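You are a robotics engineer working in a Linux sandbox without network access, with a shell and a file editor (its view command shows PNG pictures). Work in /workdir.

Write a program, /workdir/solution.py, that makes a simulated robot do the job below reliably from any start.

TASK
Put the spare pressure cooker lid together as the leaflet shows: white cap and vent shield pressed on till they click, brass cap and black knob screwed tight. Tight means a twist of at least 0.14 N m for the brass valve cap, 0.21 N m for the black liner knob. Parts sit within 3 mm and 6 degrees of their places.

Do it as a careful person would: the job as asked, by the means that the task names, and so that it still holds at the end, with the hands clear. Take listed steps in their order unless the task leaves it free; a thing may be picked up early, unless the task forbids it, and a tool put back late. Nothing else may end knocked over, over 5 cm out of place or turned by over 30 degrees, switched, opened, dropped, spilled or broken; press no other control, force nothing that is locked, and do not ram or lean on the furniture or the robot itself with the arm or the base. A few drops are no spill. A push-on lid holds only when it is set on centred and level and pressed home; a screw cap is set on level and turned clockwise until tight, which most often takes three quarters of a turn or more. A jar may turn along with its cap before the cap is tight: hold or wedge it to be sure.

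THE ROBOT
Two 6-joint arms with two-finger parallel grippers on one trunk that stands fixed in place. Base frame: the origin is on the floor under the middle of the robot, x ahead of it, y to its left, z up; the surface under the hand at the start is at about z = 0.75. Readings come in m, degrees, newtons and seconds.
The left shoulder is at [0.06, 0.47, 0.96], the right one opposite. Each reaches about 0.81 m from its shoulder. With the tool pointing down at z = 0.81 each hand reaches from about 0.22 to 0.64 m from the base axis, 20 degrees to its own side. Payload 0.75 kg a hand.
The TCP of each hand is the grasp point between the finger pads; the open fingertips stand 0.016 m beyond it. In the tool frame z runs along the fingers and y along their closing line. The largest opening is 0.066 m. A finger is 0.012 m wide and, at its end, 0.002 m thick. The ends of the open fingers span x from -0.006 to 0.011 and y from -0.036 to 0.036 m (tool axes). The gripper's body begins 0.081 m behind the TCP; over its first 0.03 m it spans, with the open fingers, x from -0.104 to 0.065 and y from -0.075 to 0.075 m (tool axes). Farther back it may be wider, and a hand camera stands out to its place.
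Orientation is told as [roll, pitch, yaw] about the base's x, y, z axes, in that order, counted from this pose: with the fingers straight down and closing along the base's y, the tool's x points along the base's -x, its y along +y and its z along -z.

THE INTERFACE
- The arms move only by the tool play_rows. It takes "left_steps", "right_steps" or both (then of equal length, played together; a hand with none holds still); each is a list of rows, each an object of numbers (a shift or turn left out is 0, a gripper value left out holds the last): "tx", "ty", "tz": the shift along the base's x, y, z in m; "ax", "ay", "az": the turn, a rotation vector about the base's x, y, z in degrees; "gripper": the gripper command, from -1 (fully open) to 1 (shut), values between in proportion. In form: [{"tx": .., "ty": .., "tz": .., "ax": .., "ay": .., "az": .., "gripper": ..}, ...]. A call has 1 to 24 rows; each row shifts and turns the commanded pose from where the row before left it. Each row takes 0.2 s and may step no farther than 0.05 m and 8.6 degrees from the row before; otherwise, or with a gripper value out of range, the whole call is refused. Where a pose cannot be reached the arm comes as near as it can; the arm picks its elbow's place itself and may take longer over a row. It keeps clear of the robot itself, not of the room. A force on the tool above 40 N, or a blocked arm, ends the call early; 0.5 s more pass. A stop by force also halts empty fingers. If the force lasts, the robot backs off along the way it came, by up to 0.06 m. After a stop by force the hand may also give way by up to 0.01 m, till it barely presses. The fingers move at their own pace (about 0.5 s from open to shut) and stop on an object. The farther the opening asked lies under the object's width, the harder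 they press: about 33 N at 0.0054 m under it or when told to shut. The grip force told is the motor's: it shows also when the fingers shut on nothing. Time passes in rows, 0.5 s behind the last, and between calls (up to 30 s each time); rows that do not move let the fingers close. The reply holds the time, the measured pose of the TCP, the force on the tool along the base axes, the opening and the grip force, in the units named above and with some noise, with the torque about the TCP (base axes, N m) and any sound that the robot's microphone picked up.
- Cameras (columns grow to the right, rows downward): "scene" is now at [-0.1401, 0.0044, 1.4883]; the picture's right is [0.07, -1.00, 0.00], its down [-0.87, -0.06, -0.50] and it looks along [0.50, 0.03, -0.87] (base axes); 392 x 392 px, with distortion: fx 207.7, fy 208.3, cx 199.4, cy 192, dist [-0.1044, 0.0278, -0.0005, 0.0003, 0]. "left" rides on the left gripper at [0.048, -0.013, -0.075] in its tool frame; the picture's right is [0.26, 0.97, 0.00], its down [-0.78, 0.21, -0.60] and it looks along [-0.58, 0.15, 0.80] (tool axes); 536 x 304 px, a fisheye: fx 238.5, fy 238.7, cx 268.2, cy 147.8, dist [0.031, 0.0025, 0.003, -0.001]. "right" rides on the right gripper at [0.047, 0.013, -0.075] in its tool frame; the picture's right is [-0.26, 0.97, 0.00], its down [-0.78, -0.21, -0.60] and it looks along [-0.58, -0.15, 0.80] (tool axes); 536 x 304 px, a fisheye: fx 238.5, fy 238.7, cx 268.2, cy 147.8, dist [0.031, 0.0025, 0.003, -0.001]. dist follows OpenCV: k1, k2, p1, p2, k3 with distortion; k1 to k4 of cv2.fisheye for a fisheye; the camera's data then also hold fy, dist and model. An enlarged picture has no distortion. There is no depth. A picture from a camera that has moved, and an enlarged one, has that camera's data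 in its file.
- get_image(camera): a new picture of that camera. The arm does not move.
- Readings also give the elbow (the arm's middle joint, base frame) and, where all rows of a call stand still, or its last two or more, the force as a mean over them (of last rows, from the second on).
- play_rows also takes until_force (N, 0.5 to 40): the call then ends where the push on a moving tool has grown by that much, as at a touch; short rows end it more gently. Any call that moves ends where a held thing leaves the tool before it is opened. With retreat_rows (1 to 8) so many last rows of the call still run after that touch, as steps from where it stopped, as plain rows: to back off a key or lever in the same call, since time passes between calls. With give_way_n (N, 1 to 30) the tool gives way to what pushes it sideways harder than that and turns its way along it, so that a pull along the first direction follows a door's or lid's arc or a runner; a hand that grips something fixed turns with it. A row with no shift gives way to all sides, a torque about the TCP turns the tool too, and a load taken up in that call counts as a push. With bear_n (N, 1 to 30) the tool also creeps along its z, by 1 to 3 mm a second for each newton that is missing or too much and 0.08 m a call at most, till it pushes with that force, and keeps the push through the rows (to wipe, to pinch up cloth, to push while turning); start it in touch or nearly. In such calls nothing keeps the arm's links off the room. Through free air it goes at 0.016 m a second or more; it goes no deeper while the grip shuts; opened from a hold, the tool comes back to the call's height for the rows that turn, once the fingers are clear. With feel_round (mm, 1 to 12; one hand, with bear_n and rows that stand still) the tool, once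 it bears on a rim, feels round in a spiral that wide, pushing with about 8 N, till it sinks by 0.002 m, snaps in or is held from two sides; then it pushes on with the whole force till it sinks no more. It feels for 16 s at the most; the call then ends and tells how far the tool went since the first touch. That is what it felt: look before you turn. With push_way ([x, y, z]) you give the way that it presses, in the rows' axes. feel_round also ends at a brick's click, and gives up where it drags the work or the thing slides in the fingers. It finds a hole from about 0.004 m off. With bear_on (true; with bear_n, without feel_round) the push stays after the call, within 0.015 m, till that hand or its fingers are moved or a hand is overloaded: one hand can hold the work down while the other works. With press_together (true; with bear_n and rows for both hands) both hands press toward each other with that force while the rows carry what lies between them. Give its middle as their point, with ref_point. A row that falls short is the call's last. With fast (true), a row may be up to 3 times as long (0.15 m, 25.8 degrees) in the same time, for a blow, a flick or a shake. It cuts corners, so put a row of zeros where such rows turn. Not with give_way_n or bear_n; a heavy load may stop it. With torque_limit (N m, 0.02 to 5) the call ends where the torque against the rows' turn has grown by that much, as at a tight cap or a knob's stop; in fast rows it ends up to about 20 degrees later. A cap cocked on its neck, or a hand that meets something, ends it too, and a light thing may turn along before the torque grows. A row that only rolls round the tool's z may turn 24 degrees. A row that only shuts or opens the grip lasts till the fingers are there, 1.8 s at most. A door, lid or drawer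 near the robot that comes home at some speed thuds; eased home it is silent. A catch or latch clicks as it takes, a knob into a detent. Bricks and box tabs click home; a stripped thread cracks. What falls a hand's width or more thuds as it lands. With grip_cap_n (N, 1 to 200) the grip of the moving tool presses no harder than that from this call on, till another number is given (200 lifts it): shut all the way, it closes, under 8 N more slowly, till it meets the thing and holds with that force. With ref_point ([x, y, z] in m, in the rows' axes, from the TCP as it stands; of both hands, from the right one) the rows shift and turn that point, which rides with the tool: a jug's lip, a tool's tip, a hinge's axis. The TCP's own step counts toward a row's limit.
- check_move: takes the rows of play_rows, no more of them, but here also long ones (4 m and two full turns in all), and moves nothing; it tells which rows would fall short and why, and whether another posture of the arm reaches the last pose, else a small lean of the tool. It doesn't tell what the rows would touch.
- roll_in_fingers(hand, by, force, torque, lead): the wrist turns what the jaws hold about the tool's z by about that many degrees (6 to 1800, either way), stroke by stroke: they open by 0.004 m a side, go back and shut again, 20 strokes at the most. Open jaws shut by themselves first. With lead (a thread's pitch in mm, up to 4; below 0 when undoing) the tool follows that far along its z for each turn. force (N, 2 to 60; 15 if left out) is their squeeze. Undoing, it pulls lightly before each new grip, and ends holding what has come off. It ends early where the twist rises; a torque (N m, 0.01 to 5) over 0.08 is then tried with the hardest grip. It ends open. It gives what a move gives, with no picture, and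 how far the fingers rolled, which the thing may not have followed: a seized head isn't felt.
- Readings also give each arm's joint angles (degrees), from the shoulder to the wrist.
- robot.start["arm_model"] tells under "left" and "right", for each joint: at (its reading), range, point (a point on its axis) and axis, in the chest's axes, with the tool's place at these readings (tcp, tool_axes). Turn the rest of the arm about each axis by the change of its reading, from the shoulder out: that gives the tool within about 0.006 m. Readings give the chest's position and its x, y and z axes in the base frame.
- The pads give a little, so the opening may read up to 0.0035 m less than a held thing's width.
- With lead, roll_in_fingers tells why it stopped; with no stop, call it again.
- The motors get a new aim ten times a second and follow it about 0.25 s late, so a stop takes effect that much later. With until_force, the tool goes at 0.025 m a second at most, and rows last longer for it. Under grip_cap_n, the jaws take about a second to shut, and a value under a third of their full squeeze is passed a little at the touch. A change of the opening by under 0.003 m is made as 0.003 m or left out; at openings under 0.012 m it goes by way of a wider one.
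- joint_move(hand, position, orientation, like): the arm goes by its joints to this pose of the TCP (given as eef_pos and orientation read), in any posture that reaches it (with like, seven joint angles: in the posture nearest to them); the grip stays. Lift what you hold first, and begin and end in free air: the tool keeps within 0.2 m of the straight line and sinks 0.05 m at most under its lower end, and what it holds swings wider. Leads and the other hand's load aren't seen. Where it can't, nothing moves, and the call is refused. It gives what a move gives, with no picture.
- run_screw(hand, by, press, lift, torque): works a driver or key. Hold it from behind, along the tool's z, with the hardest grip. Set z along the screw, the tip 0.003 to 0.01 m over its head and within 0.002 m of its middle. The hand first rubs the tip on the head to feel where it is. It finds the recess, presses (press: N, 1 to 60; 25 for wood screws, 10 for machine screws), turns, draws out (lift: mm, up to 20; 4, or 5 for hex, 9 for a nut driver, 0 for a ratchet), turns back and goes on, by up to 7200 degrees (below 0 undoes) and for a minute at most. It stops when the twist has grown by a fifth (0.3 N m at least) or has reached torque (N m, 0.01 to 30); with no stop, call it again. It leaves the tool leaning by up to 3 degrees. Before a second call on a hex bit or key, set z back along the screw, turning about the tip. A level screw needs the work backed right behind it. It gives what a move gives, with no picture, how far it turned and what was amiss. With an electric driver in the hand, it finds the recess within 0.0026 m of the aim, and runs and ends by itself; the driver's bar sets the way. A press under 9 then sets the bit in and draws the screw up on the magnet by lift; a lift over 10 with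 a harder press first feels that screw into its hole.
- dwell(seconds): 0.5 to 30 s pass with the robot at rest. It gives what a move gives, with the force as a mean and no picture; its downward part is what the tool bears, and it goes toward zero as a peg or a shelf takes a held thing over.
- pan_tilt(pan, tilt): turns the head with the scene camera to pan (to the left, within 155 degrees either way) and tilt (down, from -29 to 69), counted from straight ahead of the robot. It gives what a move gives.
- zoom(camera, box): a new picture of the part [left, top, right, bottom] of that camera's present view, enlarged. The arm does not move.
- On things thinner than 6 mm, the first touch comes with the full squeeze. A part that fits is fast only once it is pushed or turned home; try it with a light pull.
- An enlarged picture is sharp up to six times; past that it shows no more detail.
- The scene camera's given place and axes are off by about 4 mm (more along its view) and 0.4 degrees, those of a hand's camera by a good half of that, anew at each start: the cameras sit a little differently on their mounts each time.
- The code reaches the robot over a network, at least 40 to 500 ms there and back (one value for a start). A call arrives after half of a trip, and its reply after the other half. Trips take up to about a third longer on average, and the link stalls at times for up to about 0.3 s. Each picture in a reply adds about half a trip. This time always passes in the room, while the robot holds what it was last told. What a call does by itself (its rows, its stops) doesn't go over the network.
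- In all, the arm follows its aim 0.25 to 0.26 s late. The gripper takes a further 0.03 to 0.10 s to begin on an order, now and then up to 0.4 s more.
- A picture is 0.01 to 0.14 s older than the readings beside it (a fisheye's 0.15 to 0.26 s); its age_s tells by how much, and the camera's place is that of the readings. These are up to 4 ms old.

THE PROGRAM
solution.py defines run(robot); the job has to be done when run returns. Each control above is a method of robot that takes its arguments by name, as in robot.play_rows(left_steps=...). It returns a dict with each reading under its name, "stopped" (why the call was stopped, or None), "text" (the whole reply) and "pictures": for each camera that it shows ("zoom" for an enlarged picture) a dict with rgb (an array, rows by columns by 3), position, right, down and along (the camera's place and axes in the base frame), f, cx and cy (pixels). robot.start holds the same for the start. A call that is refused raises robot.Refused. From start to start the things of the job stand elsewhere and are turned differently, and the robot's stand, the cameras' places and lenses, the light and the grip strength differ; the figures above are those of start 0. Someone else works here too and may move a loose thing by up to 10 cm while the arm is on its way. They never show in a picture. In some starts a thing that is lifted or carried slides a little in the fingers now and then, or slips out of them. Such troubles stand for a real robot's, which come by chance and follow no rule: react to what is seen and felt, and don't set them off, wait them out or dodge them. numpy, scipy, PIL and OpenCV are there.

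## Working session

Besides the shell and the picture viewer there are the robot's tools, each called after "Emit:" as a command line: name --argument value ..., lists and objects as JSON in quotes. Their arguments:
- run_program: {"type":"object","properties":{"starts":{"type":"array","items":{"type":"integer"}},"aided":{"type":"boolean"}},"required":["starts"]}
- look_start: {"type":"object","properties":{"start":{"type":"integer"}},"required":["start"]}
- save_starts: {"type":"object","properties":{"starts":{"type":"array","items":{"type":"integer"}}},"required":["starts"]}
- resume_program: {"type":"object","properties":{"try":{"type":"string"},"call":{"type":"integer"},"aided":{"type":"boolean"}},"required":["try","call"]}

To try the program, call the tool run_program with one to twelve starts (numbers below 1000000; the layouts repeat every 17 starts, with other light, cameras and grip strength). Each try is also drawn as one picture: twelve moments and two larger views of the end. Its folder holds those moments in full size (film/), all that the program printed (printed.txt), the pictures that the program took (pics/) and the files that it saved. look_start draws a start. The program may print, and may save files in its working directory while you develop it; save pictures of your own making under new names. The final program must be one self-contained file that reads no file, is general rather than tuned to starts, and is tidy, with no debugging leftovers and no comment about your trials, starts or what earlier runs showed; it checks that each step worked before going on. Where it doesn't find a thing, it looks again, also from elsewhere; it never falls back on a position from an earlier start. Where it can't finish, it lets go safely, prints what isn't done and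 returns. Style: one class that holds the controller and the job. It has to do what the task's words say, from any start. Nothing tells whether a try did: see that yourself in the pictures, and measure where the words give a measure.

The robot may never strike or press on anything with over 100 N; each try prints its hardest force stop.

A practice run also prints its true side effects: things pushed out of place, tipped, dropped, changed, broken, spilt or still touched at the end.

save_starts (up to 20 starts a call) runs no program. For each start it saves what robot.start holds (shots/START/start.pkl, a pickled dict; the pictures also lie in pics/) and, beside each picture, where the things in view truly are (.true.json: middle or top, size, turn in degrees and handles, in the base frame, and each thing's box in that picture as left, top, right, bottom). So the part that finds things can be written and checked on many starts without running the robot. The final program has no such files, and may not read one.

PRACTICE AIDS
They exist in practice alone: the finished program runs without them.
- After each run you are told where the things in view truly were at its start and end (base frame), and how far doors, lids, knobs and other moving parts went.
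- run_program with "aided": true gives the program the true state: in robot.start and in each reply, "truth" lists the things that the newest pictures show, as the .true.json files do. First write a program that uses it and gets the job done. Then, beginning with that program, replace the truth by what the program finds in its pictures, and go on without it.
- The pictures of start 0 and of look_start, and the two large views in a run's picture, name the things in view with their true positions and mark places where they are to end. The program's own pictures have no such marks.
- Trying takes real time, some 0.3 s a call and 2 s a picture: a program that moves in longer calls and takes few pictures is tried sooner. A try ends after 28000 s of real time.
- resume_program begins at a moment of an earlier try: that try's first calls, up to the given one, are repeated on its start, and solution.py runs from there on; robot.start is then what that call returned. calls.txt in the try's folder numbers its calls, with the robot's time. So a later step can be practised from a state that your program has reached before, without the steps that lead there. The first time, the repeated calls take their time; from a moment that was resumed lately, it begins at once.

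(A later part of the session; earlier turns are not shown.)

```bash
cd /workdir && cat src/c_world.py src/c_zplan.py
```

```text
# The gripper, in its tool frame; a finger's y is counted outward from its pad.

FULL_OPENING = 65.9
PAD = np.array([2.8, 0.0, 12.0])
FINGER_TIP = np.array([[7.8, 0, 16], [7.8, 1.6, 16], [-2.2, 0, 16], [-2.2, 1.6, 16]])
FINGER_ROOT = np.array([[17.2, 4.3, -32], [17.2, 23.3, -32], [-18.3, 4.3, -32], [-18.3, 23.3, -32]])
FINGER_CARRIER = np.array([[x, y, z] for x in (-20, 27) for y in (-2, 30) for z in (-45, -60)], float)
GRIPPER_BODY = np.array([[x, y, -81] for x in np.linspace(-104, 65, 13) for y in np.linspace(-75, 75, 11)])


def both_fingers(points, opening):
    return [(points + (0, opening / 2, 0)) * (1, side, 1) for side in (1, -1)]


def finger_edges(opening):
    """Points and tangents along the edges that outline the fingertips for the hand's camera."""
    share = np.linspace(0.12, 0.88, 14)[:, None]
    lines = [(FINGER_TIP[0], FINGER_TIP[2] - FINGER_TIP[0])]
    lines += [(FINGER_TIP[k], 0.3 * (FINGER_ROOT[k] - FINGER_TIP[k])) for k in (1, 2)]
    points = np.vstack([start + share * way for start, way in lines])
    tangents = np.vstack([unit(way) + 0 * share for _, way in lines])
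    return np.vstack(both_fingers(points, opening)), np.vstack(both_fingers(tangents, 0))


def finger_cloud(opening, shares):
    """Points on cuts through both fingers, at shares of the way from tip to root."""
    cuts = [FINGER_TIP + share * (FINGER_ROOT - FINGER_TIP) for share in shares]
    points = np.vstack([np.linspace(cut[k], cut[k + 2], 4) for cut in cuts for k in (0, 1)])
    return np.vstack(both_fingers(points, opening))


def fingertips(opening):
    return finger_cloud(opening, (0, 0.1, 0.2, 0.32, 0.45))


def behind_fingertips(opening):
    return np.vstack([finger_cloud(opening, (0.6, 0.8, 1)), *both_fingers(FINGER_CARRIER, opening), GRIPPER_BODY])


# The things of the job. The lid's frame lies in the middle of its floor, a part's in the middle of its underside.

TABLE, BOARD_TOP, LID_FLOOR = 750.0, 762.0, 796.0
BOARD_HALF = np.array([170.0, 420.0, 0.0])
BOARD_CORNERS = BOARD_HALF * [(1, 1, 0), (-1, 1, 0), (-1, -1, 0), (1, -1, 0)]
BOARD_SOCKETS = [body([(0, 0, 0), (9.5, 0, 0), (9.5, 12, 0), (0, 12, 0)], (-123, y, 0)) for y in (-165, 165)]
VALVE_SEAT, FLOAT_SEAT, VENT_PIPE = np.array([[-52, 0, 0], [30, -46, 0], [32, 44, 0]], float)
LID_BULK = [body([(0, -8, 0), (107, -8, 0), (107, 0, 0), (0, 0, 0)]),
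            body([(112, -8, 0), (117, -8, 0), (117, 13, 0), (112, 13, 0)])]
LID_FITTINGS = [
    body([(0, 0, 0), (12, 0, WALL), (12, 10, RIM), (3.95, 10, WALL), (3.95, 36.3, BROW), (3.15, 37.1, RIM), (0, 37.1, 0)]),
    body([(5.25, 0, 0), (9, 0, WALL), (9, 14, RIM), (6.25, 14, RIM), (5.25, 13, 0)], VALVE_SEAT),
    body([(4.1, 0, 0), (9, 0, WALL), (9, 14, RIM), (5.1, 14, RIM), (4.1, 13, 0)], FLOAT_SEAT),
    body([(1.75, 0, 0), (8.5, 0, WALL), (8.5, 14, BROW), (7.05, 16, RIM), (1.75, 16, RIM)], VENT_PIPE)]
LID_WALLS = [body([(89.3, 0, 0), (92.25, 0, 0), (92.25, 8.5, RIM), (89.3, 8.5, RIM)]),
             body([(107.4, -5, 0), (112, -5, 0), (112, 13, RIM), (107.4, 13, RIM)])]


def thing(name, colour, shape, **more):
    """A thing with the points of its hull and of its skin; T is where it was last seen."""
    hull = surface(shape, None)
    return SimpleNamespace(name=name, colour=colour, shape=shape, hull=hull, skin=surface(shape, 0.8), T=None,
                           radius=hull[:, 0].max(), height=hull[:, 2].max(), middle=UP * hull[:, 2].max() / 2, **more)


LID = thing('lid', 'grey', LID_FITTINGS + LID_WALLS)
LID_SKIN = surface(LID.shape + LID_BULK, 0.8)


def part(name, colour, profile, fixing, place, entry, grip, width, holes=(), torque=0.0, drop=0.0):
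    """A part goes to a place in the lid's frame, meets it entry above that, and is gripped at a point of its own."""
    shape = [body(profile)] + [body([(r, 0, 0), (r + 0.3, 0, 0), (r + 0.3, 3, 0), (r, 3, RIM)], at) for r, at in holes]
    return thing(name, colour, shape, fixing=fixing, place=np.array(place, float), entry=entry, width=width,
                 grip=np.array(grip, float), keyed=bool(holes), large=profile[1][0] > 50, torque=torque, drop=drop,
                 fitted=False, leads=[], failed_grasps=[])


def leaflet_parts():
    return [
        part('red float', 'red',
             [(0, 0, 0), (4, 0, WALL | BROW), (4, 10.2, 0), (6.2, 10.2, WALL | BROW), (6.2, 22.4, BROW), (5.1, 24, RIM),
              (0, 24, 0)],
             'set', FLOAT_SEAT + 3.8 * UP, 10.2, (0, 0, 18.5), 12.4),
        part('white cap', 'grey',
             [(7.6, 0, RIM), (10.25, 0, RIM | WALL), (10.25, 13, RIM), (8, 15, RIM), (0, 15, 0), (0, 11, 0), (6.5, 11, 0),
              (6.5, 1, RIM)],
             'press', FLOAT_SEAT + 17 * UP, 10.8, (0, 0, 7.8), 20.5),
        part('plunger', 'brass',
             [(0, 0, 0), (3.6, 0, RIM), (5, 1.7, WALL | BROW), (5, 25, RIM), (4.05, 26, RIM), (0, 26, 0)],
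             'set', VALVE_SEAT + 0 * UP, 14, (0, 0, 21.5), 10),
        part('brass cap', 'brass',
             [(10, 0, RIM), (13.5, 0, RIM | WALL), (13.5, 27, RIM), (7, 28.5, BROW), (0, 29, 0), (0, 24, 0), (9.4, 24, 0),
              (9.4, 1, 0)],
             'screw', VALVE_SEAT + 3 * UP, 11, (0, 0, 17), 27, torque=0.14),
        part('vent shield', 'grey',
             [(10, 0, RIM), (13, 0, RIM | WALL), (13, 22, RIM), (10, 25, RIM), (0, 25, 0), (0, 16, 0), (9, 16, 0), (9, 1, RIM)],
             'press', VENT_PIPE + 2 * UP, 14, (0, 0, 14), 26),
        part('sealing ring', 'blue',
             [(93.9, 0, RIM), (104.2, 0, RIM | WALL), (104.2, 17.5, RIM), (102.2, 20, RIM), (95, 20, RIM), (93.9, 16.1, RIM)],
             'set', (0, 0, 0), 13, (0, 99, 15), 10.3, drop=5),
        part('liner plate', 'grey',
             [(4.2, 0, 0), (84.6, 0, 0), (84.6, 3, RIM), (13.1, 3, WALL), (13.1, 18, RIM), (4.2, 18, RIM)],
             'set', (0, 0, 10), 27, (0, 0, 11.5), 26.2, holes=[(14.8, VALVE_SEAT), (11.8, FLOAT_SEAT), (14.3, VENT_PIPE)]),
        part('black knob', 'black',
             [(4.9, 0, RIM), (16, 0, RIM | WALL), (16, 17, RIM), (12, 21, RIM), (0, 21, 0), (0, 15, 0), (4.3, 15, 0),
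              (4.3, 1, 0)],
             'screw', (0, 0, 28), 9, (0, 0, 10.5), 32, torque=0.21)]


def board_edges():
    """Points and tangents along the board's top, and along the foot of its near side."""
    share = np.linspace(0.03, 0.97, 50)[:, None]
    lines = list(zip(BOARD_CORNERS, np.roll(BOARD_CORNERS, -1, 0) - BOARD_CORNERS))
    lines.append((lines[1][0] + (TABLE - BOARD_TOP) * UP, lines[1][1]))
    return np.vstack([start + share * way for start, way in lines]), np.vstack([unit(way) + 0 * share for _, way in lines])


def laid(thing, R, where, level):
    """The pose of a thing that rests on a level with its middle over a point."""
    middle = np.r_[where[:2], level - ((thing.hull - thing.middle) @ R[2]).min()]
    return pose(R, middle - R @ thing.middle)


def attitudes(leans, headings):
    return [turn(2, heading) @ turn(1, angle * DEG) for angle in leans
            for heading in np.arange(headings if angle % 180 else 1) * 2 * np.pi / headings]


# Telling things apart

def colours(rgb):
    """Masks of the pixels of each colour."""
    r, g, b = np.moveaxis(rgb.astype(np.float32) + 4, -1, 0)
    masks = {'red': r > 2 * g, 'blue': (b > 1.45 * r) & (b > 1.05 * g), 'green': (g > 1.13 * r) & (g > 1.08 * b)}
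    masks['brass'] = (b < 0.56 * g) & (r > 0.75 * g) & ~masks['red']
    masks['grey'] = masks['black'] = ~np.any(list(masks.values()), 0)
    return masks


def pixels_at(view, pixels):
    return view.rgb[tuple(pixels[shown(view, pixels)].astype(int).T[::-1])]


def tint(view, points):
    """The gains that make the colour at some points grey."""
    rgb = pixels_at(view, project(view, points)).astype(float) + 1
    return np.median(rgb.mean(1, keepdims=True) / rgb, axis=0) if len(rgb) else np.ones(3)


def colour_match(view, thing, T):
    """From 0 to 1, how well the colour inside the outline of a thing, and round it, suits the thing."""
    inside = project(view, apply(T, thing.skin[::len(thing.skin) // 500 + 1]))
    around = inside.mean(0) + unit(inside - inside.mean(0)) * 0.65 * np.ptp(inside, axis=0).max()
    inside, around = pixels_at(view, inside), pixels_at(view, around)
    if min(len(inside), len(around)) < 20:
        return 0.0
    share = {colour: mask.mean() for colour, mask in colours(inside).items()}
    match = min(share[thing.colour] / 0.35, 1)
    if thing.colour in ('black', 'grey'):
        brightness = np.percentile(inside.mean(1), 80) / (np.median(around.mean(1)) + 1)
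        match *= np.clip((1.4 - brightness) / 0.4 if thing.colour == 'black' else (brightness - 0.3) / 0.3, 0, 1)
        match *= np.clip(1.4 - 4 * (share['red'] + share['brass'] + share['blue']), 0, 1)
    return match


def rated(views, thing, T, spread, prior=None, windows=(5, 3, 2, 2)):
    """The fit of a thing, its score lowered where its colour is wrong or little of it shows."""
    fit = align(views, thing.shape, T, spread, thing.middle, prior, windows)
    fit.score *= colour_match(views[0], thing, fit.T) * min(fit.seen / 0.3, 1)
    return fit


def search(view, thing, starts, reach, spread, keep=4):
    """Slide a thing from each start by up to reach millimetres and fit the likeliest; the best fit comes first."""
    size = scale(view, apply(starts[0], thing.middle))
    coarse = shrunk(view, (90 if thing.radius > 50 else 36) / norm([thing.radius, thing.height / 2]) / size)
    radius = int(reach * size * coarse.f / view.f) + 2
    slid = [slid_level(coarse, thing.shape, T, thing.middle, radius) for T in starts]
    slid = sorted(slid, key=lambda s: -s[0])[:3 * keep]
    slid = sorted(slid, key=lambda s: -s[0] * colour_match(coarse, thing, s[1]))[:keep]
    fits = [rated([coarse], thing, T, spread, windows=(4, 2.5, 2)) for _, T in slid]
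    fine = shrunk(view, 5 / size)
    if fine.f > coarse.f:
        fits = [rated([fine], thing, fit.T, spread, T, (4, 2.5, 2)) for fit, (_, T) in zip(fits, slid)]
    return sorted(fits, key=lambda fit: -fit.score)


def spring_side(view, plunger, T):
    """Above zero where the fine dashes of the plunger's spring lie on the half that a pose takes for the upper one."""
    eye = apply(inv(T), view.T[:3, 3])
    a, z = np.meshgrid(np.arctan2(eye[1], eye[0]) + np.linspace(-0.9, 0.9, 60), np.arange(2.5, 23.55, 0.1))
    pixels = project(view, apply(T, np.dstack([plunger.radius * np.cos(a), plunger.radius * np.sin(a), z])))
    wall = sample(view.smooth, pixels)
    fine = cv2.GaussianBlur(wall, (0, 0), 1.5) - cv2.GaussianBlur(wall, (0, 0), 1.5, sigmaY=6)
    fine = (norm(fine, axis=2) * shown(view, pixels)) ** 2
    return np.log((fine[z > 14].mean() + 0.01) / (fine[z < 11].mean() + 0.01))


def blobs(view, size):
    """Pixels round which edges run in all directions, as round a small thing, with their strength."""
    shows = (view.hidden == 0)[..., None]
    length = norm(np.dstack([view.gx, view.gy]), axis=2, keepdims=True)
    gx, gy = (g * shows * np.sqrt(length / (length + 6)) / (length + 1) for g in (view.gx, view.gy))
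    xx, xy, yy = (cv2.GaussianBlur((a * b).sum(2), (0, 0), size) for a, b in ((gx, gx), (gx, gy), (gy, gy)))
    roundness = (xx + yy) / 2 - np.hypot((xx - yy) / 2, xy)
    peaks = (roundness == cv2.dilate(roundness, np.ones((int(2 * size),) * 2))) & (roundness > 0.08)
    return np.argwhere(peaks)[:, ::-1].astype(float), roundness[peaks]


# A map of heights, with a cell for each square millimetre

MAP_CORNER, MAP_SIZE = np.array([-100, -950]), (1200, 1900)


def cells(points):
    index = np.clip((points[..., :2] - MAP_CORNER + 0.5).astype(int), 0, np.array(MAP_SIZE) - 1)
    return index[..., 0], index[..., 1]


def workstation(board):
    """Heights of the table and the board, the leaflet behind it, the tray beside it and the robot's own base."""
    grid = np.dstack([*np.indices(MAP_SIZE), np.zeros(MAP_SIZE)]) + np.r_[MAP_CORNER, 0]
    x, y, _ = np.moveaxis(apply(inv(board), grid), -1, 0)
    heights = np.where((np.abs(x) < BOARD_HALF[0]) & (np.abs(y) < BOARD_HALF[1]), BOARD_TOP, TABLE)
    heights = np.where((x > 182) & (np.abs(y) < 230), np.minimum(TABLE + 1.6 * (x - 182), 1010), heights)
    heights[(y > 545) | (grid[..., 0] < 155)] = 835
    return heaped(heights.astype(np.float32), apply(board, surface(BOARD_SOCKETS, 0.8)))


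def heaped(heights, points):
    heights = heights.copy()
    np.maximum.at(heights, cells(points), points[:, 2].astype(np.float32))
    return heights


def widened(heights, margin):
    """Heights spread sideways by a margin, in the shape of an octagon."""
    heights = cv2.dilate(heights, np.ones((2 * int(0.42 * margin + 0.5) + 1,) * 2, np.uint8))
    return cv2.dilate(heights, cv2.getStructuringElement(cv2.MORPH_CROSS, (3, 3)), iterations=int(0.58 * margin + 0.5))


def headroom(heights, T, points):
    """How far the lowest of some points stays above the map, for each pose."""
    points = apply(T, points)
    return (points[..., 2] - heights[cells(points)]).min(-1)


# Choosing grasps

SPINS = np.arange(48) * 7.5 * DEG
LEAST_GAP = 2.8


def freedom(q):
    """How far, at the least, postures are from a joint's limit, the stretched arm and the straight wrist."""
    low, high = np.array([-150, -60, 33, -140, 20, -160]) * DEG, np.array([150, 65, 140, 140, 118, 160]) * DEG
    return np.minimum(q - low, high - q).min(-1)


def awkwardness(hand, tools):
    """The cost of the postures for tool poses; infinite where the hand cannot be there and a little above."""
    q = joints(hand, tools)
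    room = np.minimum(freedom(q), freedom(joints(hand, shift(z=30) @ tools)))
    cost = 1.5 * np.clip(1 - room / (30 * DEG), 0, 1) ** 2 + 0.06 * (q[..., 3] ** 2 + q[..., 5] ** 2)
    return np.where(room > 1 * DEG, cost, np.inf)


def crampedness(maps, tools, opening):
    """The cost of tool poses for coming close to things; infinite where the gripper would touch."""
    tips, rest = fingertips(opening), behind_fingertips(opening)
    room = headroom(maps[9], tools, rest)
    cost = 0.5 * (headroom(maps[4], tools, tips) < 0.5) + np.clip(1 - room / 25, 0, 1)
    return np.where((headroom(maps[1], tools, tips) > 0.5) & (room > 3), cost, np.inf)


def grasps(part):
    """The pitches of the kinds of grasp, and the tool's poses in the part's frame by kind and by spin."""
    pitch = (np.arange(-50, 51, 5) if part.large else np.arange(-140, 141, 5)) * DEG
    R = tool_axes(0, pitch)
    if part.grip[1]:
        R, pitch = np.vstack([R, tool_axes(np.pi, pitch)]), np.r_[pitch, pitch]
    sin, cos = np.abs(np.sin(pitch)), np.abs(np.cos(pitch))
    # A thin part that lies flat is taken with the very tips, and one that stands on its head further from that end.
    short = np.maximum(4 * sin + 5 * cos + 1.4 - part.width / 2, 0) / np.maximum(sin, 0.6) * (sin > 0.6) * (not part.large)
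    lower = max(part.grip[2] + 8 - part.height, 0) * (np.abs(pitch) > 100 * DEG)
    at = part.grip - lower[:, None] * UP - R @ PAD - short[:, None] * R[:, :, 2]
    return pitch, pose(turn(2, SPINS)) @ pose(R, at)[:, None]


def grasp_costs(maps, part, T):
    """The cost of each grasp of a part at a pose, by hand, kind and spin."""
    tools = T @ grasps(part)[1]
    costs = np.full((2,) + tools.shape[:2], np.inf)
    sloping = np.abs(tools[..., 2, 1])
    usable = (tools[..., 2, 2] < -0.45) & (sloping < 0.4)
    for cost, hand in zip(costs, HANDS):
        cost[usable] = awkwardness(hand, tools[usable]) + 20 * sloping[usable] ** 2
    usable = np.isfinite(costs).any(0)
    if usable.any():
        costs[:, usable] += crampedness(maps, tools[usable], part.width + 2 * LEAST_GAP)
    return costs


def widest_opening(maps, part, tool):
    for gap in (8, 6, 4):
        if headroom(maps[4], tool, fingertips(part.width + 2 * gap)) > 0:
            return part.width + 2 * gap
    return part.width + 2 * LEAST_GAP


def backed_off(tool, distance):
    """The tool drawn back, midway between straight up and along its fingers."""
    return pose(p=unit(UP - tool[:3, 2]) * distance) @ tool


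def squared_up(part, T):
    """The pose spun about the part's own axis till its x points down, and put exactly on the level it is near."""
    if not part.large and 10 * DEG < lean(T) < 170 * DEG:
        T = T @ pose(turn(2, np.arctan2(-T[2, 1], -T[2, 0])))
    gaps = apply(T, part.hull)[:, 2].min() - np.array([TABLE, BOARD_TOP, LID_FLOOR])
    gap = gaps[np.abs(gaps).argmin()]
    return shift(z=-gap * (abs(gap) < 5)) @ T
```

```bash
cd /workdir && cat src/d_arm.py
```

```text
JOINT_STIFFNESS = np.array([43.0, 265.0, 227.0, 10.4, 37.0, 10.4])   # N m per radian
TRAVEL_ROOM = 20.0
PARKED = {'left': np.array([20, -12, 95, 0, 85, 0]) * DEG, 'right': np.array([-20, -12, 95, 0, 85, 0]) * DEG}


def gravity_levers(hand, q):
    """For each joint, the lever in metres with which the weight of the hand turns it onward."""
    return -jacobian(hand, q, (0, 0, -110))[2] / 1000


def droop_and_play(hand, q):
    """How far each joint comes to rest beyond its aim under gravity, and short of it by friction."""
    droop = (np.array([0, 0.12, 0.25, 0, 0, 0]) + np.array([0, 2.15, 0.6, 2, 1.2, 0]) * gravity_levers(hand, q)) * DEG
    return droop, np.array([0.11, 0.08, 0.25, 0, 0, 0]) * DEG + np.array([0, 0.6, 0, 0, 0, 0]) * np.abs(droop)


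def box_round(picture, points, least, most):
    """The square box of a distorted picture that holds points given in its camera's frame."""
    slope = norm(points[:, :2], axis=1, keepdims=True) / np.maximum(points[:, 2:], 1)
    if picture.get('model') == 'fisheye':
        radius = np.arctan(slope) * (1 + picture['dist'][0] * np.arctan(slope) ** 2)
    else:
        radius = slope * (1 + picture['dist'][0] * slope ** 2 + picture['dist'][1] * slope ** 4)
    pixels = np.array([picture['cx'], picture['cy']]) + picture['f'] * radius * unit(points[:, :2])
    limit = np.array(picture['rgb'].shape[1::-1])
    low, high = np.clip(pixels.min(0), 0, limit), np.clip(pixels.max(0), 0, limit)
    size = int(np.clip((high - low).max(), least, min(most, limit.min())))
    corner = np.clip((low + high - size) / 2, 0, limit - size).astype(int)
    return [int(corner[0]), int(corner[1]), int(corner[0]) + size, int(corner[1]) + size]


def ball(centre, radius):
    return centre + radius * unit(np.array([(x, y, z) for x in (-1, 0, 1) for y in (-1, 0, 1) for z in (-1, 0, 1)]))


class LidAssembler:
    """Drives the two soft arms by what their cameras see and puts the lid together."""

    def __init__(self, robot):
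        self.robot = robot
        self.readings = dict(robot.start)
        self.lenses = dict(robot.start['pictures'])
        self.gains = dict.fromkeys(self.lenses, np.ones(3))
        self.sounds = ''
        self.arms = {}
        for hand in HANDS:
            given = inv(self.read_pose(hand)) @ camera_pose(self.lenses[hand])
            self.arms[hand] = SimpleNamespace(
                aim=None, way=np.ones(6), bias=np.zeros((2, 6)), errors=np.zeros(9), given_mount=given, mount=given)
        self.scene_fix = np.eye(4)
        self.board = self.lid = None
        self.parts = leaflet_parts()
        self.held = None
        self.bare_heights = np.full(MAP_SIZE, 850, np.float32)
        self.maps = {30: self.bare_heights}

    # Readings

    def call(self, control, **arguments):
        reply = getattr(self.robot, control)(**arguments)
        self.readings.update(reply)
        self.sounds += ' '.join(line for line in reply['text'].lower().splitlines() if 'sound' in line)
        return reply

    def read_pose(self, hand):
        R = Rotation.from_euler('xyz', self.readings[hand + '_orientation'], degrees=True).as_matrix()
        return pose(R @ FINGERS_DOWN, 1000 * np.array(self.readings[hand + '_eef_pos']))

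    def read_joints(self, hand):
        return joints(hand, self.read_pose(hand))

    def opening(self, hand):
        return 1000 * self.readings[hand + '_width']

    def reading_error(self, hand, q, errors=None):
        """What the joints truly stand beyond their readings: a fixed part and one that grows with their load."""
        errors = self.arms[hand].errors if errors is None else errors
        return errors[:6] + np.r_[0, errors[6:8], errors[8], errors[8], 0] * gravity_levers(hand, q)

    def true_pose(self, hand, q=None, errors=None):
        q = self.read_joints(hand) if q is None else q
        return forward(hand, q + self.reading_error(hand, q, errors))[0]

    def joints_for(self, hand, T):
        q = joints(hand, T)
        return q - self.reading_error(hand, q - self.reading_error(hand, q))

    # Motion

    def anchor(self, hand):
        """Set the commanded pose anew, so that it is known exactly; the hand is in free air."""
        arm, q = self.arms[hand], self.read_joints(hand)
        arm.aim = q - droop_and_play(hand, q)[0]
        T = forward(hand, arm.aim)[0]
        angles = Rotation.from_matrix(T[:3, :3] @ FINGERS_DOWN).as_euler('xyz', degrees=True)
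        self.call('joint_move', hand=hand, position=list(T[:3, 3] / 1000), orientation=list(angles))
        arm.bias[:] = 0

    def play(self, hand, aims, shake=True):
        """Send the joints through a list of aims. A last small roll to and fro frees the wrist from friction."""
        arm, steps = self.arms[hand], []
        T = forward(hand, arm.aim)[0]
        for aim in aims + ([aims[-1] + np.eye(6)[5] * 2 * DEG, aims[-1]] if shake else []) + [aims[-1]]:
            before, T = T, forward(hand, aim)[0]
            step = difference(T, before)
            count = int(max(norm(step[:3]) / 45, norm(step[3:]) / (8 * DEG))) + 1
            steps += [np.r_[step[:3] / 1000, step[3:] / DEG] / count] * count
        rows = [dict(zip(('tx', 'ty', 'tz', 'ax', 'ay', 'az'), map(float, step))) for step in steps]
        for first in range(0, len(rows), 24):
            stopped = self.call('play_rows', **{hand + '_steps': rows[first:first + 24]})['stopped']
            if stopped:
                arm.aim = self.read_joints(hand)
                raise RuntimeError(f'the {hand} arm was stopped: {stopped}')
        arm.aim = aims[-1]

    def aim_for(self, hand, q, force=(0, 0, 0), point=PAD):
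        """The aim that brings the joints to q from the side they come from, pushing with a force in newtons."""
        arm = self.arms[hand]
        droop, play = droop_and_play(hand, q)
        push = jacobian(hand, q, point)[:3].T @ force / 1000 / JOINT_STIFFNESS
        return q - droop + arm.way * play + np.where(arm.way > 0, *arm.bias) + push

    def follow(self, hand, path, shake=True):
        """Go through a list of joint readings."""
        arm, before, aims = self.arms[hand], self.read_joints(hand), []
        for q in path:
            arm.way = np.where(np.abs(q - before) > 0.1 * DEG, np.sign(q - before), arm.way)
            aims.append(self.aim_for(hand, q))
            before = q
        self.play(hand, aims, shake)

    def line(self, hand, T, pace=8.0):
        """Go straight to a true pose, by pace millimetres a row."""
        start = self.true_pose(hand)
        step = difference(T, start, PAD)
        count = int(max(norm(step[:3]) / pace, norm(step[3:]) / (4 * DEG))) + 1
        self.follow(hand, [self.joints_for(hand, moved(start, step * (k + 1) / count, PAD)) for k in range(count)])

    def travel(self, hand, goal):
        """Go to joint readings by a way on which the gripper and what it holds stay above everything."""
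        cloud = [fingertips(self.opening(hand)), behind_fingertips(self.opening(hand))]
        if self.held and self.held.hand == hand:
            cloud.append(apply(inv(self.held.grasp), self.held.part.hull))
        start = self.read_joints(hand)
        count = int((np.abs(goal - start) / (np.array([3, 3.5, 4.5, 7, 7, 8]) * DEG)).max()) + 2
        tools = np.array([self.true_pose(hand, q) for q in np.linspace(start, goal, count)])
        rises = maximum_filter1d(np.maximum(TRAVEL_ROOM - headroom(self.maps[30], tools, np.vstack(cloud)), 0), 5)
        up, down = (np.linspace(0, rise, int(np.ceil(rise / 15)) + 1) for rise in rises[[0, -1]])
        path = [shift(z=z) @ tools[0] for z in up[1:]] + [shift(z=z) @ T for z, T in zip(rises, tools)]
        path += [shift(z=z) @ tools[-1] for z in np.r_[down, down[-1]][::-1]]
        self.follow(hand, [self.joints_for(hand, T) for T in path])

    def go(self, hand, T):
        """Bring a hand to a true pose, with the other one out of its way."""
        self.park(HANDS[hand == 'left'])
        self.travel(hand, self.joints_for(hand, T))

    def nudge(self, hand, T, point=PAD, force=(0, 0, 0), learn=True):
        """One closed-loop step toward a true pose. Joints with play turn back only where it is worth it."""
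        arm, q = self.arms[hand], self.read_joints(hand)
        weights = np.r_[1, 1, 0.6, np.full(3, 0.5 / DEG)]
        error = difference(T, self.true_pose(hand), point) * weights
        J = jacobian(hand, q + self.reading_error(hand, q), point) * weights[:, None]
        free = np.ones(6, bool)
        for _ in range(3):
            step = np.linalg.solve((J * free).T @ (J * free) + np.eye(6) * (0.1 / DEG) ** 2, (J * free).T @ error)
            free &= (step * arm.way > 0) | (np.abs(step) >= np.array([0.1, 0.2, 0.2, 0, 0, 0]) * DEG)
        step *= free
        arm.way = np.where(step != 0, np.sign(step), arm.way)
        self.play(hand, [self.aim_for(hand, q + step, force, point)])
        if learn:
            miss = 0.5 * (q + step - self.read_joints(hand))
            sides = np.array([arm.way > 0, arm.way < 0]) | (np.arange(6) > 2)
            arm.bias = np.clip(arm.bias + sides * miss, -0.5 * DEG, 0.5 * DEG)
        return difference(T, self.true_pose(hand), point)

    def settle(self, hand, T, point=PAD, within=0.6):
        error = difference(T, self.true_pose(hand), point)
        for _ in range(8):
            if norm(error[:3] * (1, 1, 0.6)) < within and norm(error[3:]) < 1.5 * DEG:
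                break
            error = self.nudge(hand, T, point)
        return error

    def fingers(self, hand, opening):
        self.call('play_rows', **{hand + '_steps': [{'gripper': float(np.clip(1 - 2 * opening / FULL_OPENING, -1, 1))}]})
        return self.opening(hand)

    def park(self, hand):
        if np.abs(self.read_joints(hand) - PARKED[hand]).max() > 5 * DEG:
            self.travel(hand, PARKED[hand])

    # Pictures

    def zoom(self, camera, T, points, least, most):
        """An enlarged, white-balanced picture of points from a camera at a pose; it carries the pose as it is read."""
        box = box_round(self.lenses[camera], apply(inv(T), points), least, most)
        picture = self.call('zoom', camera=camera, box=box)['pictures']['zoom']
        rgb = np.clip(picture['rgb'] * self.gains[camera], 0, 255).astype(np.uint8)
        return make_view(rgb, picture['f'], (picture['cx'], picture['cy']), camera_pose(picture))

    def hand_view(self, hand, points, least=90, most=300):
        """An enlarged picture of points from a hand's camera, with the fingers masked."""
        arm = self.arms[hand]
        view = self.zoom(hand, self.true_pose(hand) @ arm.mount, points, least, most)
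        view.q = joints(hand, view.T @ inv(arm.given_mount))
        view.tool = self.true_pose(hand, view.q)
        view.T = view.tool @ arm.mount
        for piece in (np.vstack([FINGER_TIP, FINGER_ROOT]), np.vstack([FINGER_ROOT, FINGER_CARRIER])):
            for finger in both_fingers(piece, self.opening(hand)):
                hide(view, apply(view.tool, finger), 3)
        return view

    def scene_view(self, points, least=66, most=392):
        view = self.zoom('scene', self.scene_fix @ camera_pose(self.lenses['scene']), points, least, most)
        view.T = self.scene_fix @ view.T
        return view

    # Calibration

    def calibrate_mount(self, hand):
        """Find where the hand's camera truly sits from where it sees the open fingertips."""
        arm, edges = self.arms[hand], finger_edges(self.opening(hand))
        view = self.hand_view(hand, apply(self.true_pose(hand), np.vstack([edges[0] + d for d in ball(0, 9)])))
        view.T, view.hidden = arm.mount, 0 * view.hidden
        look = unit(PAD - arm.mount[:3, 3])
        starts = [slid_round(view, edges, pose(p=look * depth), PAD, 45) for depth in np.arange(-12, 13, 1.5)]
        starts = [pose(p=apply(T, PAD) - PAD) for _, T in sorted(starts, key=lambda start: -start[0])[:3]]
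        fit = max((align([view], edges, T, [6, 6, 6] + [0.1 * DEG] * 3, PAD) for T in starts), key=lambda f: f.score)
        if fit.score > 0.55:
            arm.mount = inv(fit.T) @ arm.mount
        return fit.score > 0.55

    def sighting_postures(self, hand, count):
        """Postures from which the hand sees the lid and which together tell most about the arm's errors."""
        random, mount = np.random.default_rng(0), self.arms[hand].mount
        bearing = np.arctan2(*(self.lid[:2, 3] - SHOULDER[hand][:2])[::-1])
        heading, tilt, roll, far = random.uniform((-2, -0.5, -0.5, 190), (2, 0.4, 0.5, 320), (20000, 4)).T
        R = tool_axes(bearing + heading, tilt) @ turn(0, roll)
        look = R @ mount[:3, :3] @ unit(np.array([0, -0.15, 1]))
        tools = pose(R, self.lid[:3, 3] - look * far[:, None] - R @ mount[:3, 3])
        usable = np.flatnonzero((freedom(joints(hand, tools)) > 4 * DEG) & (look[:, 2] < -0.55))
        cloud = np.vstack([fingertips(FULL_OPENING), behind_fingertips(FULL_OPENING)])
        usable = usable[headroom(self.maps[30], tools[usable], cloud) > 45]
        found = []
        for k in sorted(usable, key=lambda k: max(look[k, 2], -0.7) + max(far[k], 270) / 600)[:600]:
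            q = joints(hand, tools[k])
            J = jacobian(hand, q, apply(inv(tools[k]), self.lid[:3, 3])) / np.r_[np.ones(3), np.full(3, 0.5 * DEG)][:, None]
            found.append((q, np.c_[J, np.eye(6)[:, [0, 1, 5]]], look[k, 2]))
        chosen = [min(found, key=lambda f: f[2] + 0.2 * abs(f[0][5]))]
        while len(chosen) < count:
            known = sum(f[1].T @ f[1] for f in chosen) + np.eye(9) * 1e-3
            found = [f for f in found if norm(f[0] - chosen[-1][0]) > 30 * DEG] or found
            chosen.append(max(found, key=lambda f: np.linalg.slogdet(known + f[1].T @ f[1])[1]))
        route = [chosen.pop(0)[0]]
        while chosen:
            route.append(chosen.pop(int(np.argmin([norm(f[0] - route[-1]) for f in chosen])))[0])
        return route

    def lid_shape(self):
        return LID.shape + [b for part in self.parts if part.fitted for b in set_at(part.shape, part.place)]

    def sight_lid(self, view, doubt):
        """The lid's pose as one picture shows it, given the angle by which the camera may be off."""
        shape, look = self.lid_shape(), self.lid[:3, 3] - view.T[:3, 3]
        small, spread = shrunk(view, 1.1 / scale(view, self.lid[:3, 3])), [30] * 3 + [5 * DEG] * 3
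        grid = 2.5 * DEG * np.arange(-int(doubt / (2.5 * DEG)), int(doubt / (2.5 * DEG)) + 1)
        starts = [slid_round(small, shape, moved(self.lid, np.r_[look * far, unit(look) * roll]), (0, 0, 0),
                             int(2 * doubt * small.f) + 4) for roll in grid for far in grid]
        fits = [align([small], shape, T, spread, windows=(5, 3, 2)) for _, T in sorted(starts, key=lambda s: -s[0])[:3]]
        rough, fits = max(fits, key=lambda fit: fit.score).T, []
        for far in (0, -0.03, 0.03):   # the walls lie so close that one is easily taken for the next
            T = align([view], LID_FITTINGS, pose(p=look * far) @ rough, spread, windows=(5, 3, 2)).T
            for start in (T, pose(p=look * far) @ rough):
                fits.append(align([view], shape, start, spread, windows=(4, 3, 2, 2)))
        return max(fits, key=lambda fit: fit.score)

    def solve_calibration(self, sightings, first_guess):
        """The joints' reading errors and the lid's place that explain all sightings of the lid."""
        usual = np.r_[np.zeros(6), 0.6, 0.8, 1.0] * DEG
        spread = np.r_[0.7, 0.7, 0.7, 2.5, 2.5, 3.5, 0.5, 0.8, 1.5] * DEG

        def lid_at(x):
            return pose(turn(2, x[20]), (x[18], x[19], LID_FLOOR))

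        def misfit(x):
            errors = dict(zip(HANDS, (x[:9], x[9:18])))
            rows = [(errors[hand] - usual) / spread for hand in HANDS] + [(x[18:20] - first_guess[:2, 3]) / 6]
            for seen in sightings:
                off = difference(self.true_pose(seen.hand, seen.view.q, errors[seen.hand]) @ seen.T, lid_at(x))
                rows.append(off / np.r_[np.full(3, 0.8), np.full(3, 0.4 * DEG)] / (1 if seen.score > 0.48 else 4))
            return np.concatenate(rows)

        start = np.r_[self.arms['left'].errors, self.arms['right'].errors, self.lid[:2, 3], np.arctan2(self.lid[1, 0], self.lid[0, 0])]
        best = least_squares(misfit, start, loss='soft_l1', f_scale=2, x_scale=np.r_[spread, spread, 5, 5, DEG], max_nfev=15)
        self.arms['left'].errors, self.arms['right'].errors = best.x[:9], best.x[9:18]
        return lid_at(best.x)

    def calibrate(self):
        """Let each hand look at the lid from several postures, to learn how its readings differ from the truth."""
        sightings, first_guess = [], self.lid
        for hand, side in zip(HANDS, (1, -1)):
            for y in (150, 50, 250):
                self.go(hand, pose(tool_axes(-side * 60 * DEG, 0), (260, side * y, 900)))
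                self.gains[hand] = np.ones(3)
                if self.calibrate_mount(hand):
                    break
            views = []
            for q in self.sighting_postures(hand, 7):
                self.go(hand, forward(hand, q)[0])
                view = self.hand_view(hand, apply(self.lid, ball(0, 150) * (1, 1, 0.2)))
                fit = self.sight_lid(view, (7.5 if not views else 3 if len(views) < 3 else 2) * DEG)
                if fit.score > 0.3:
                    views.append(view)
                    sightings.append(SimpleNamespace(hand=hand, view=view, score=fit.score, T=inv(view.tool) @ fit.T))
                    self.lid = self.solve_calibration(sightings, first_guess)
            if len(views) < 4:
                raise RuntimeError(f'the {hand} hand could not make out the lid')
            for seen in sightings[-len(views):]:   # an early fit may have caught the wrong edges
                tool = self.true_pose(hand, seen.view.q)
                seen.view.T = tool @ self.arms[hand].mount
                fit = align([seen.view], self.lid_shape(), self.lid, [30] * 3 + [5 * DEG] * 3, windows=(5, 3, 2, 2))
                if fit.score > seen.score:
                    seen.score, seen.T = fit.score, inv(tool) @ fit.T
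            self.lid = self.solve_calibration(sightings, first_guess)
            floor = apply(self.lid, [(r * np.cos(a), r * np.sin(a), 0) for r in (25, 80) for a in range(44)])
            self.gains[hand] = np.median([tint(view, floor) for view in views], 0)
        self.scene_fix = pose(p=self.lid[:3, 3] - first_guess[:3, 3])
```

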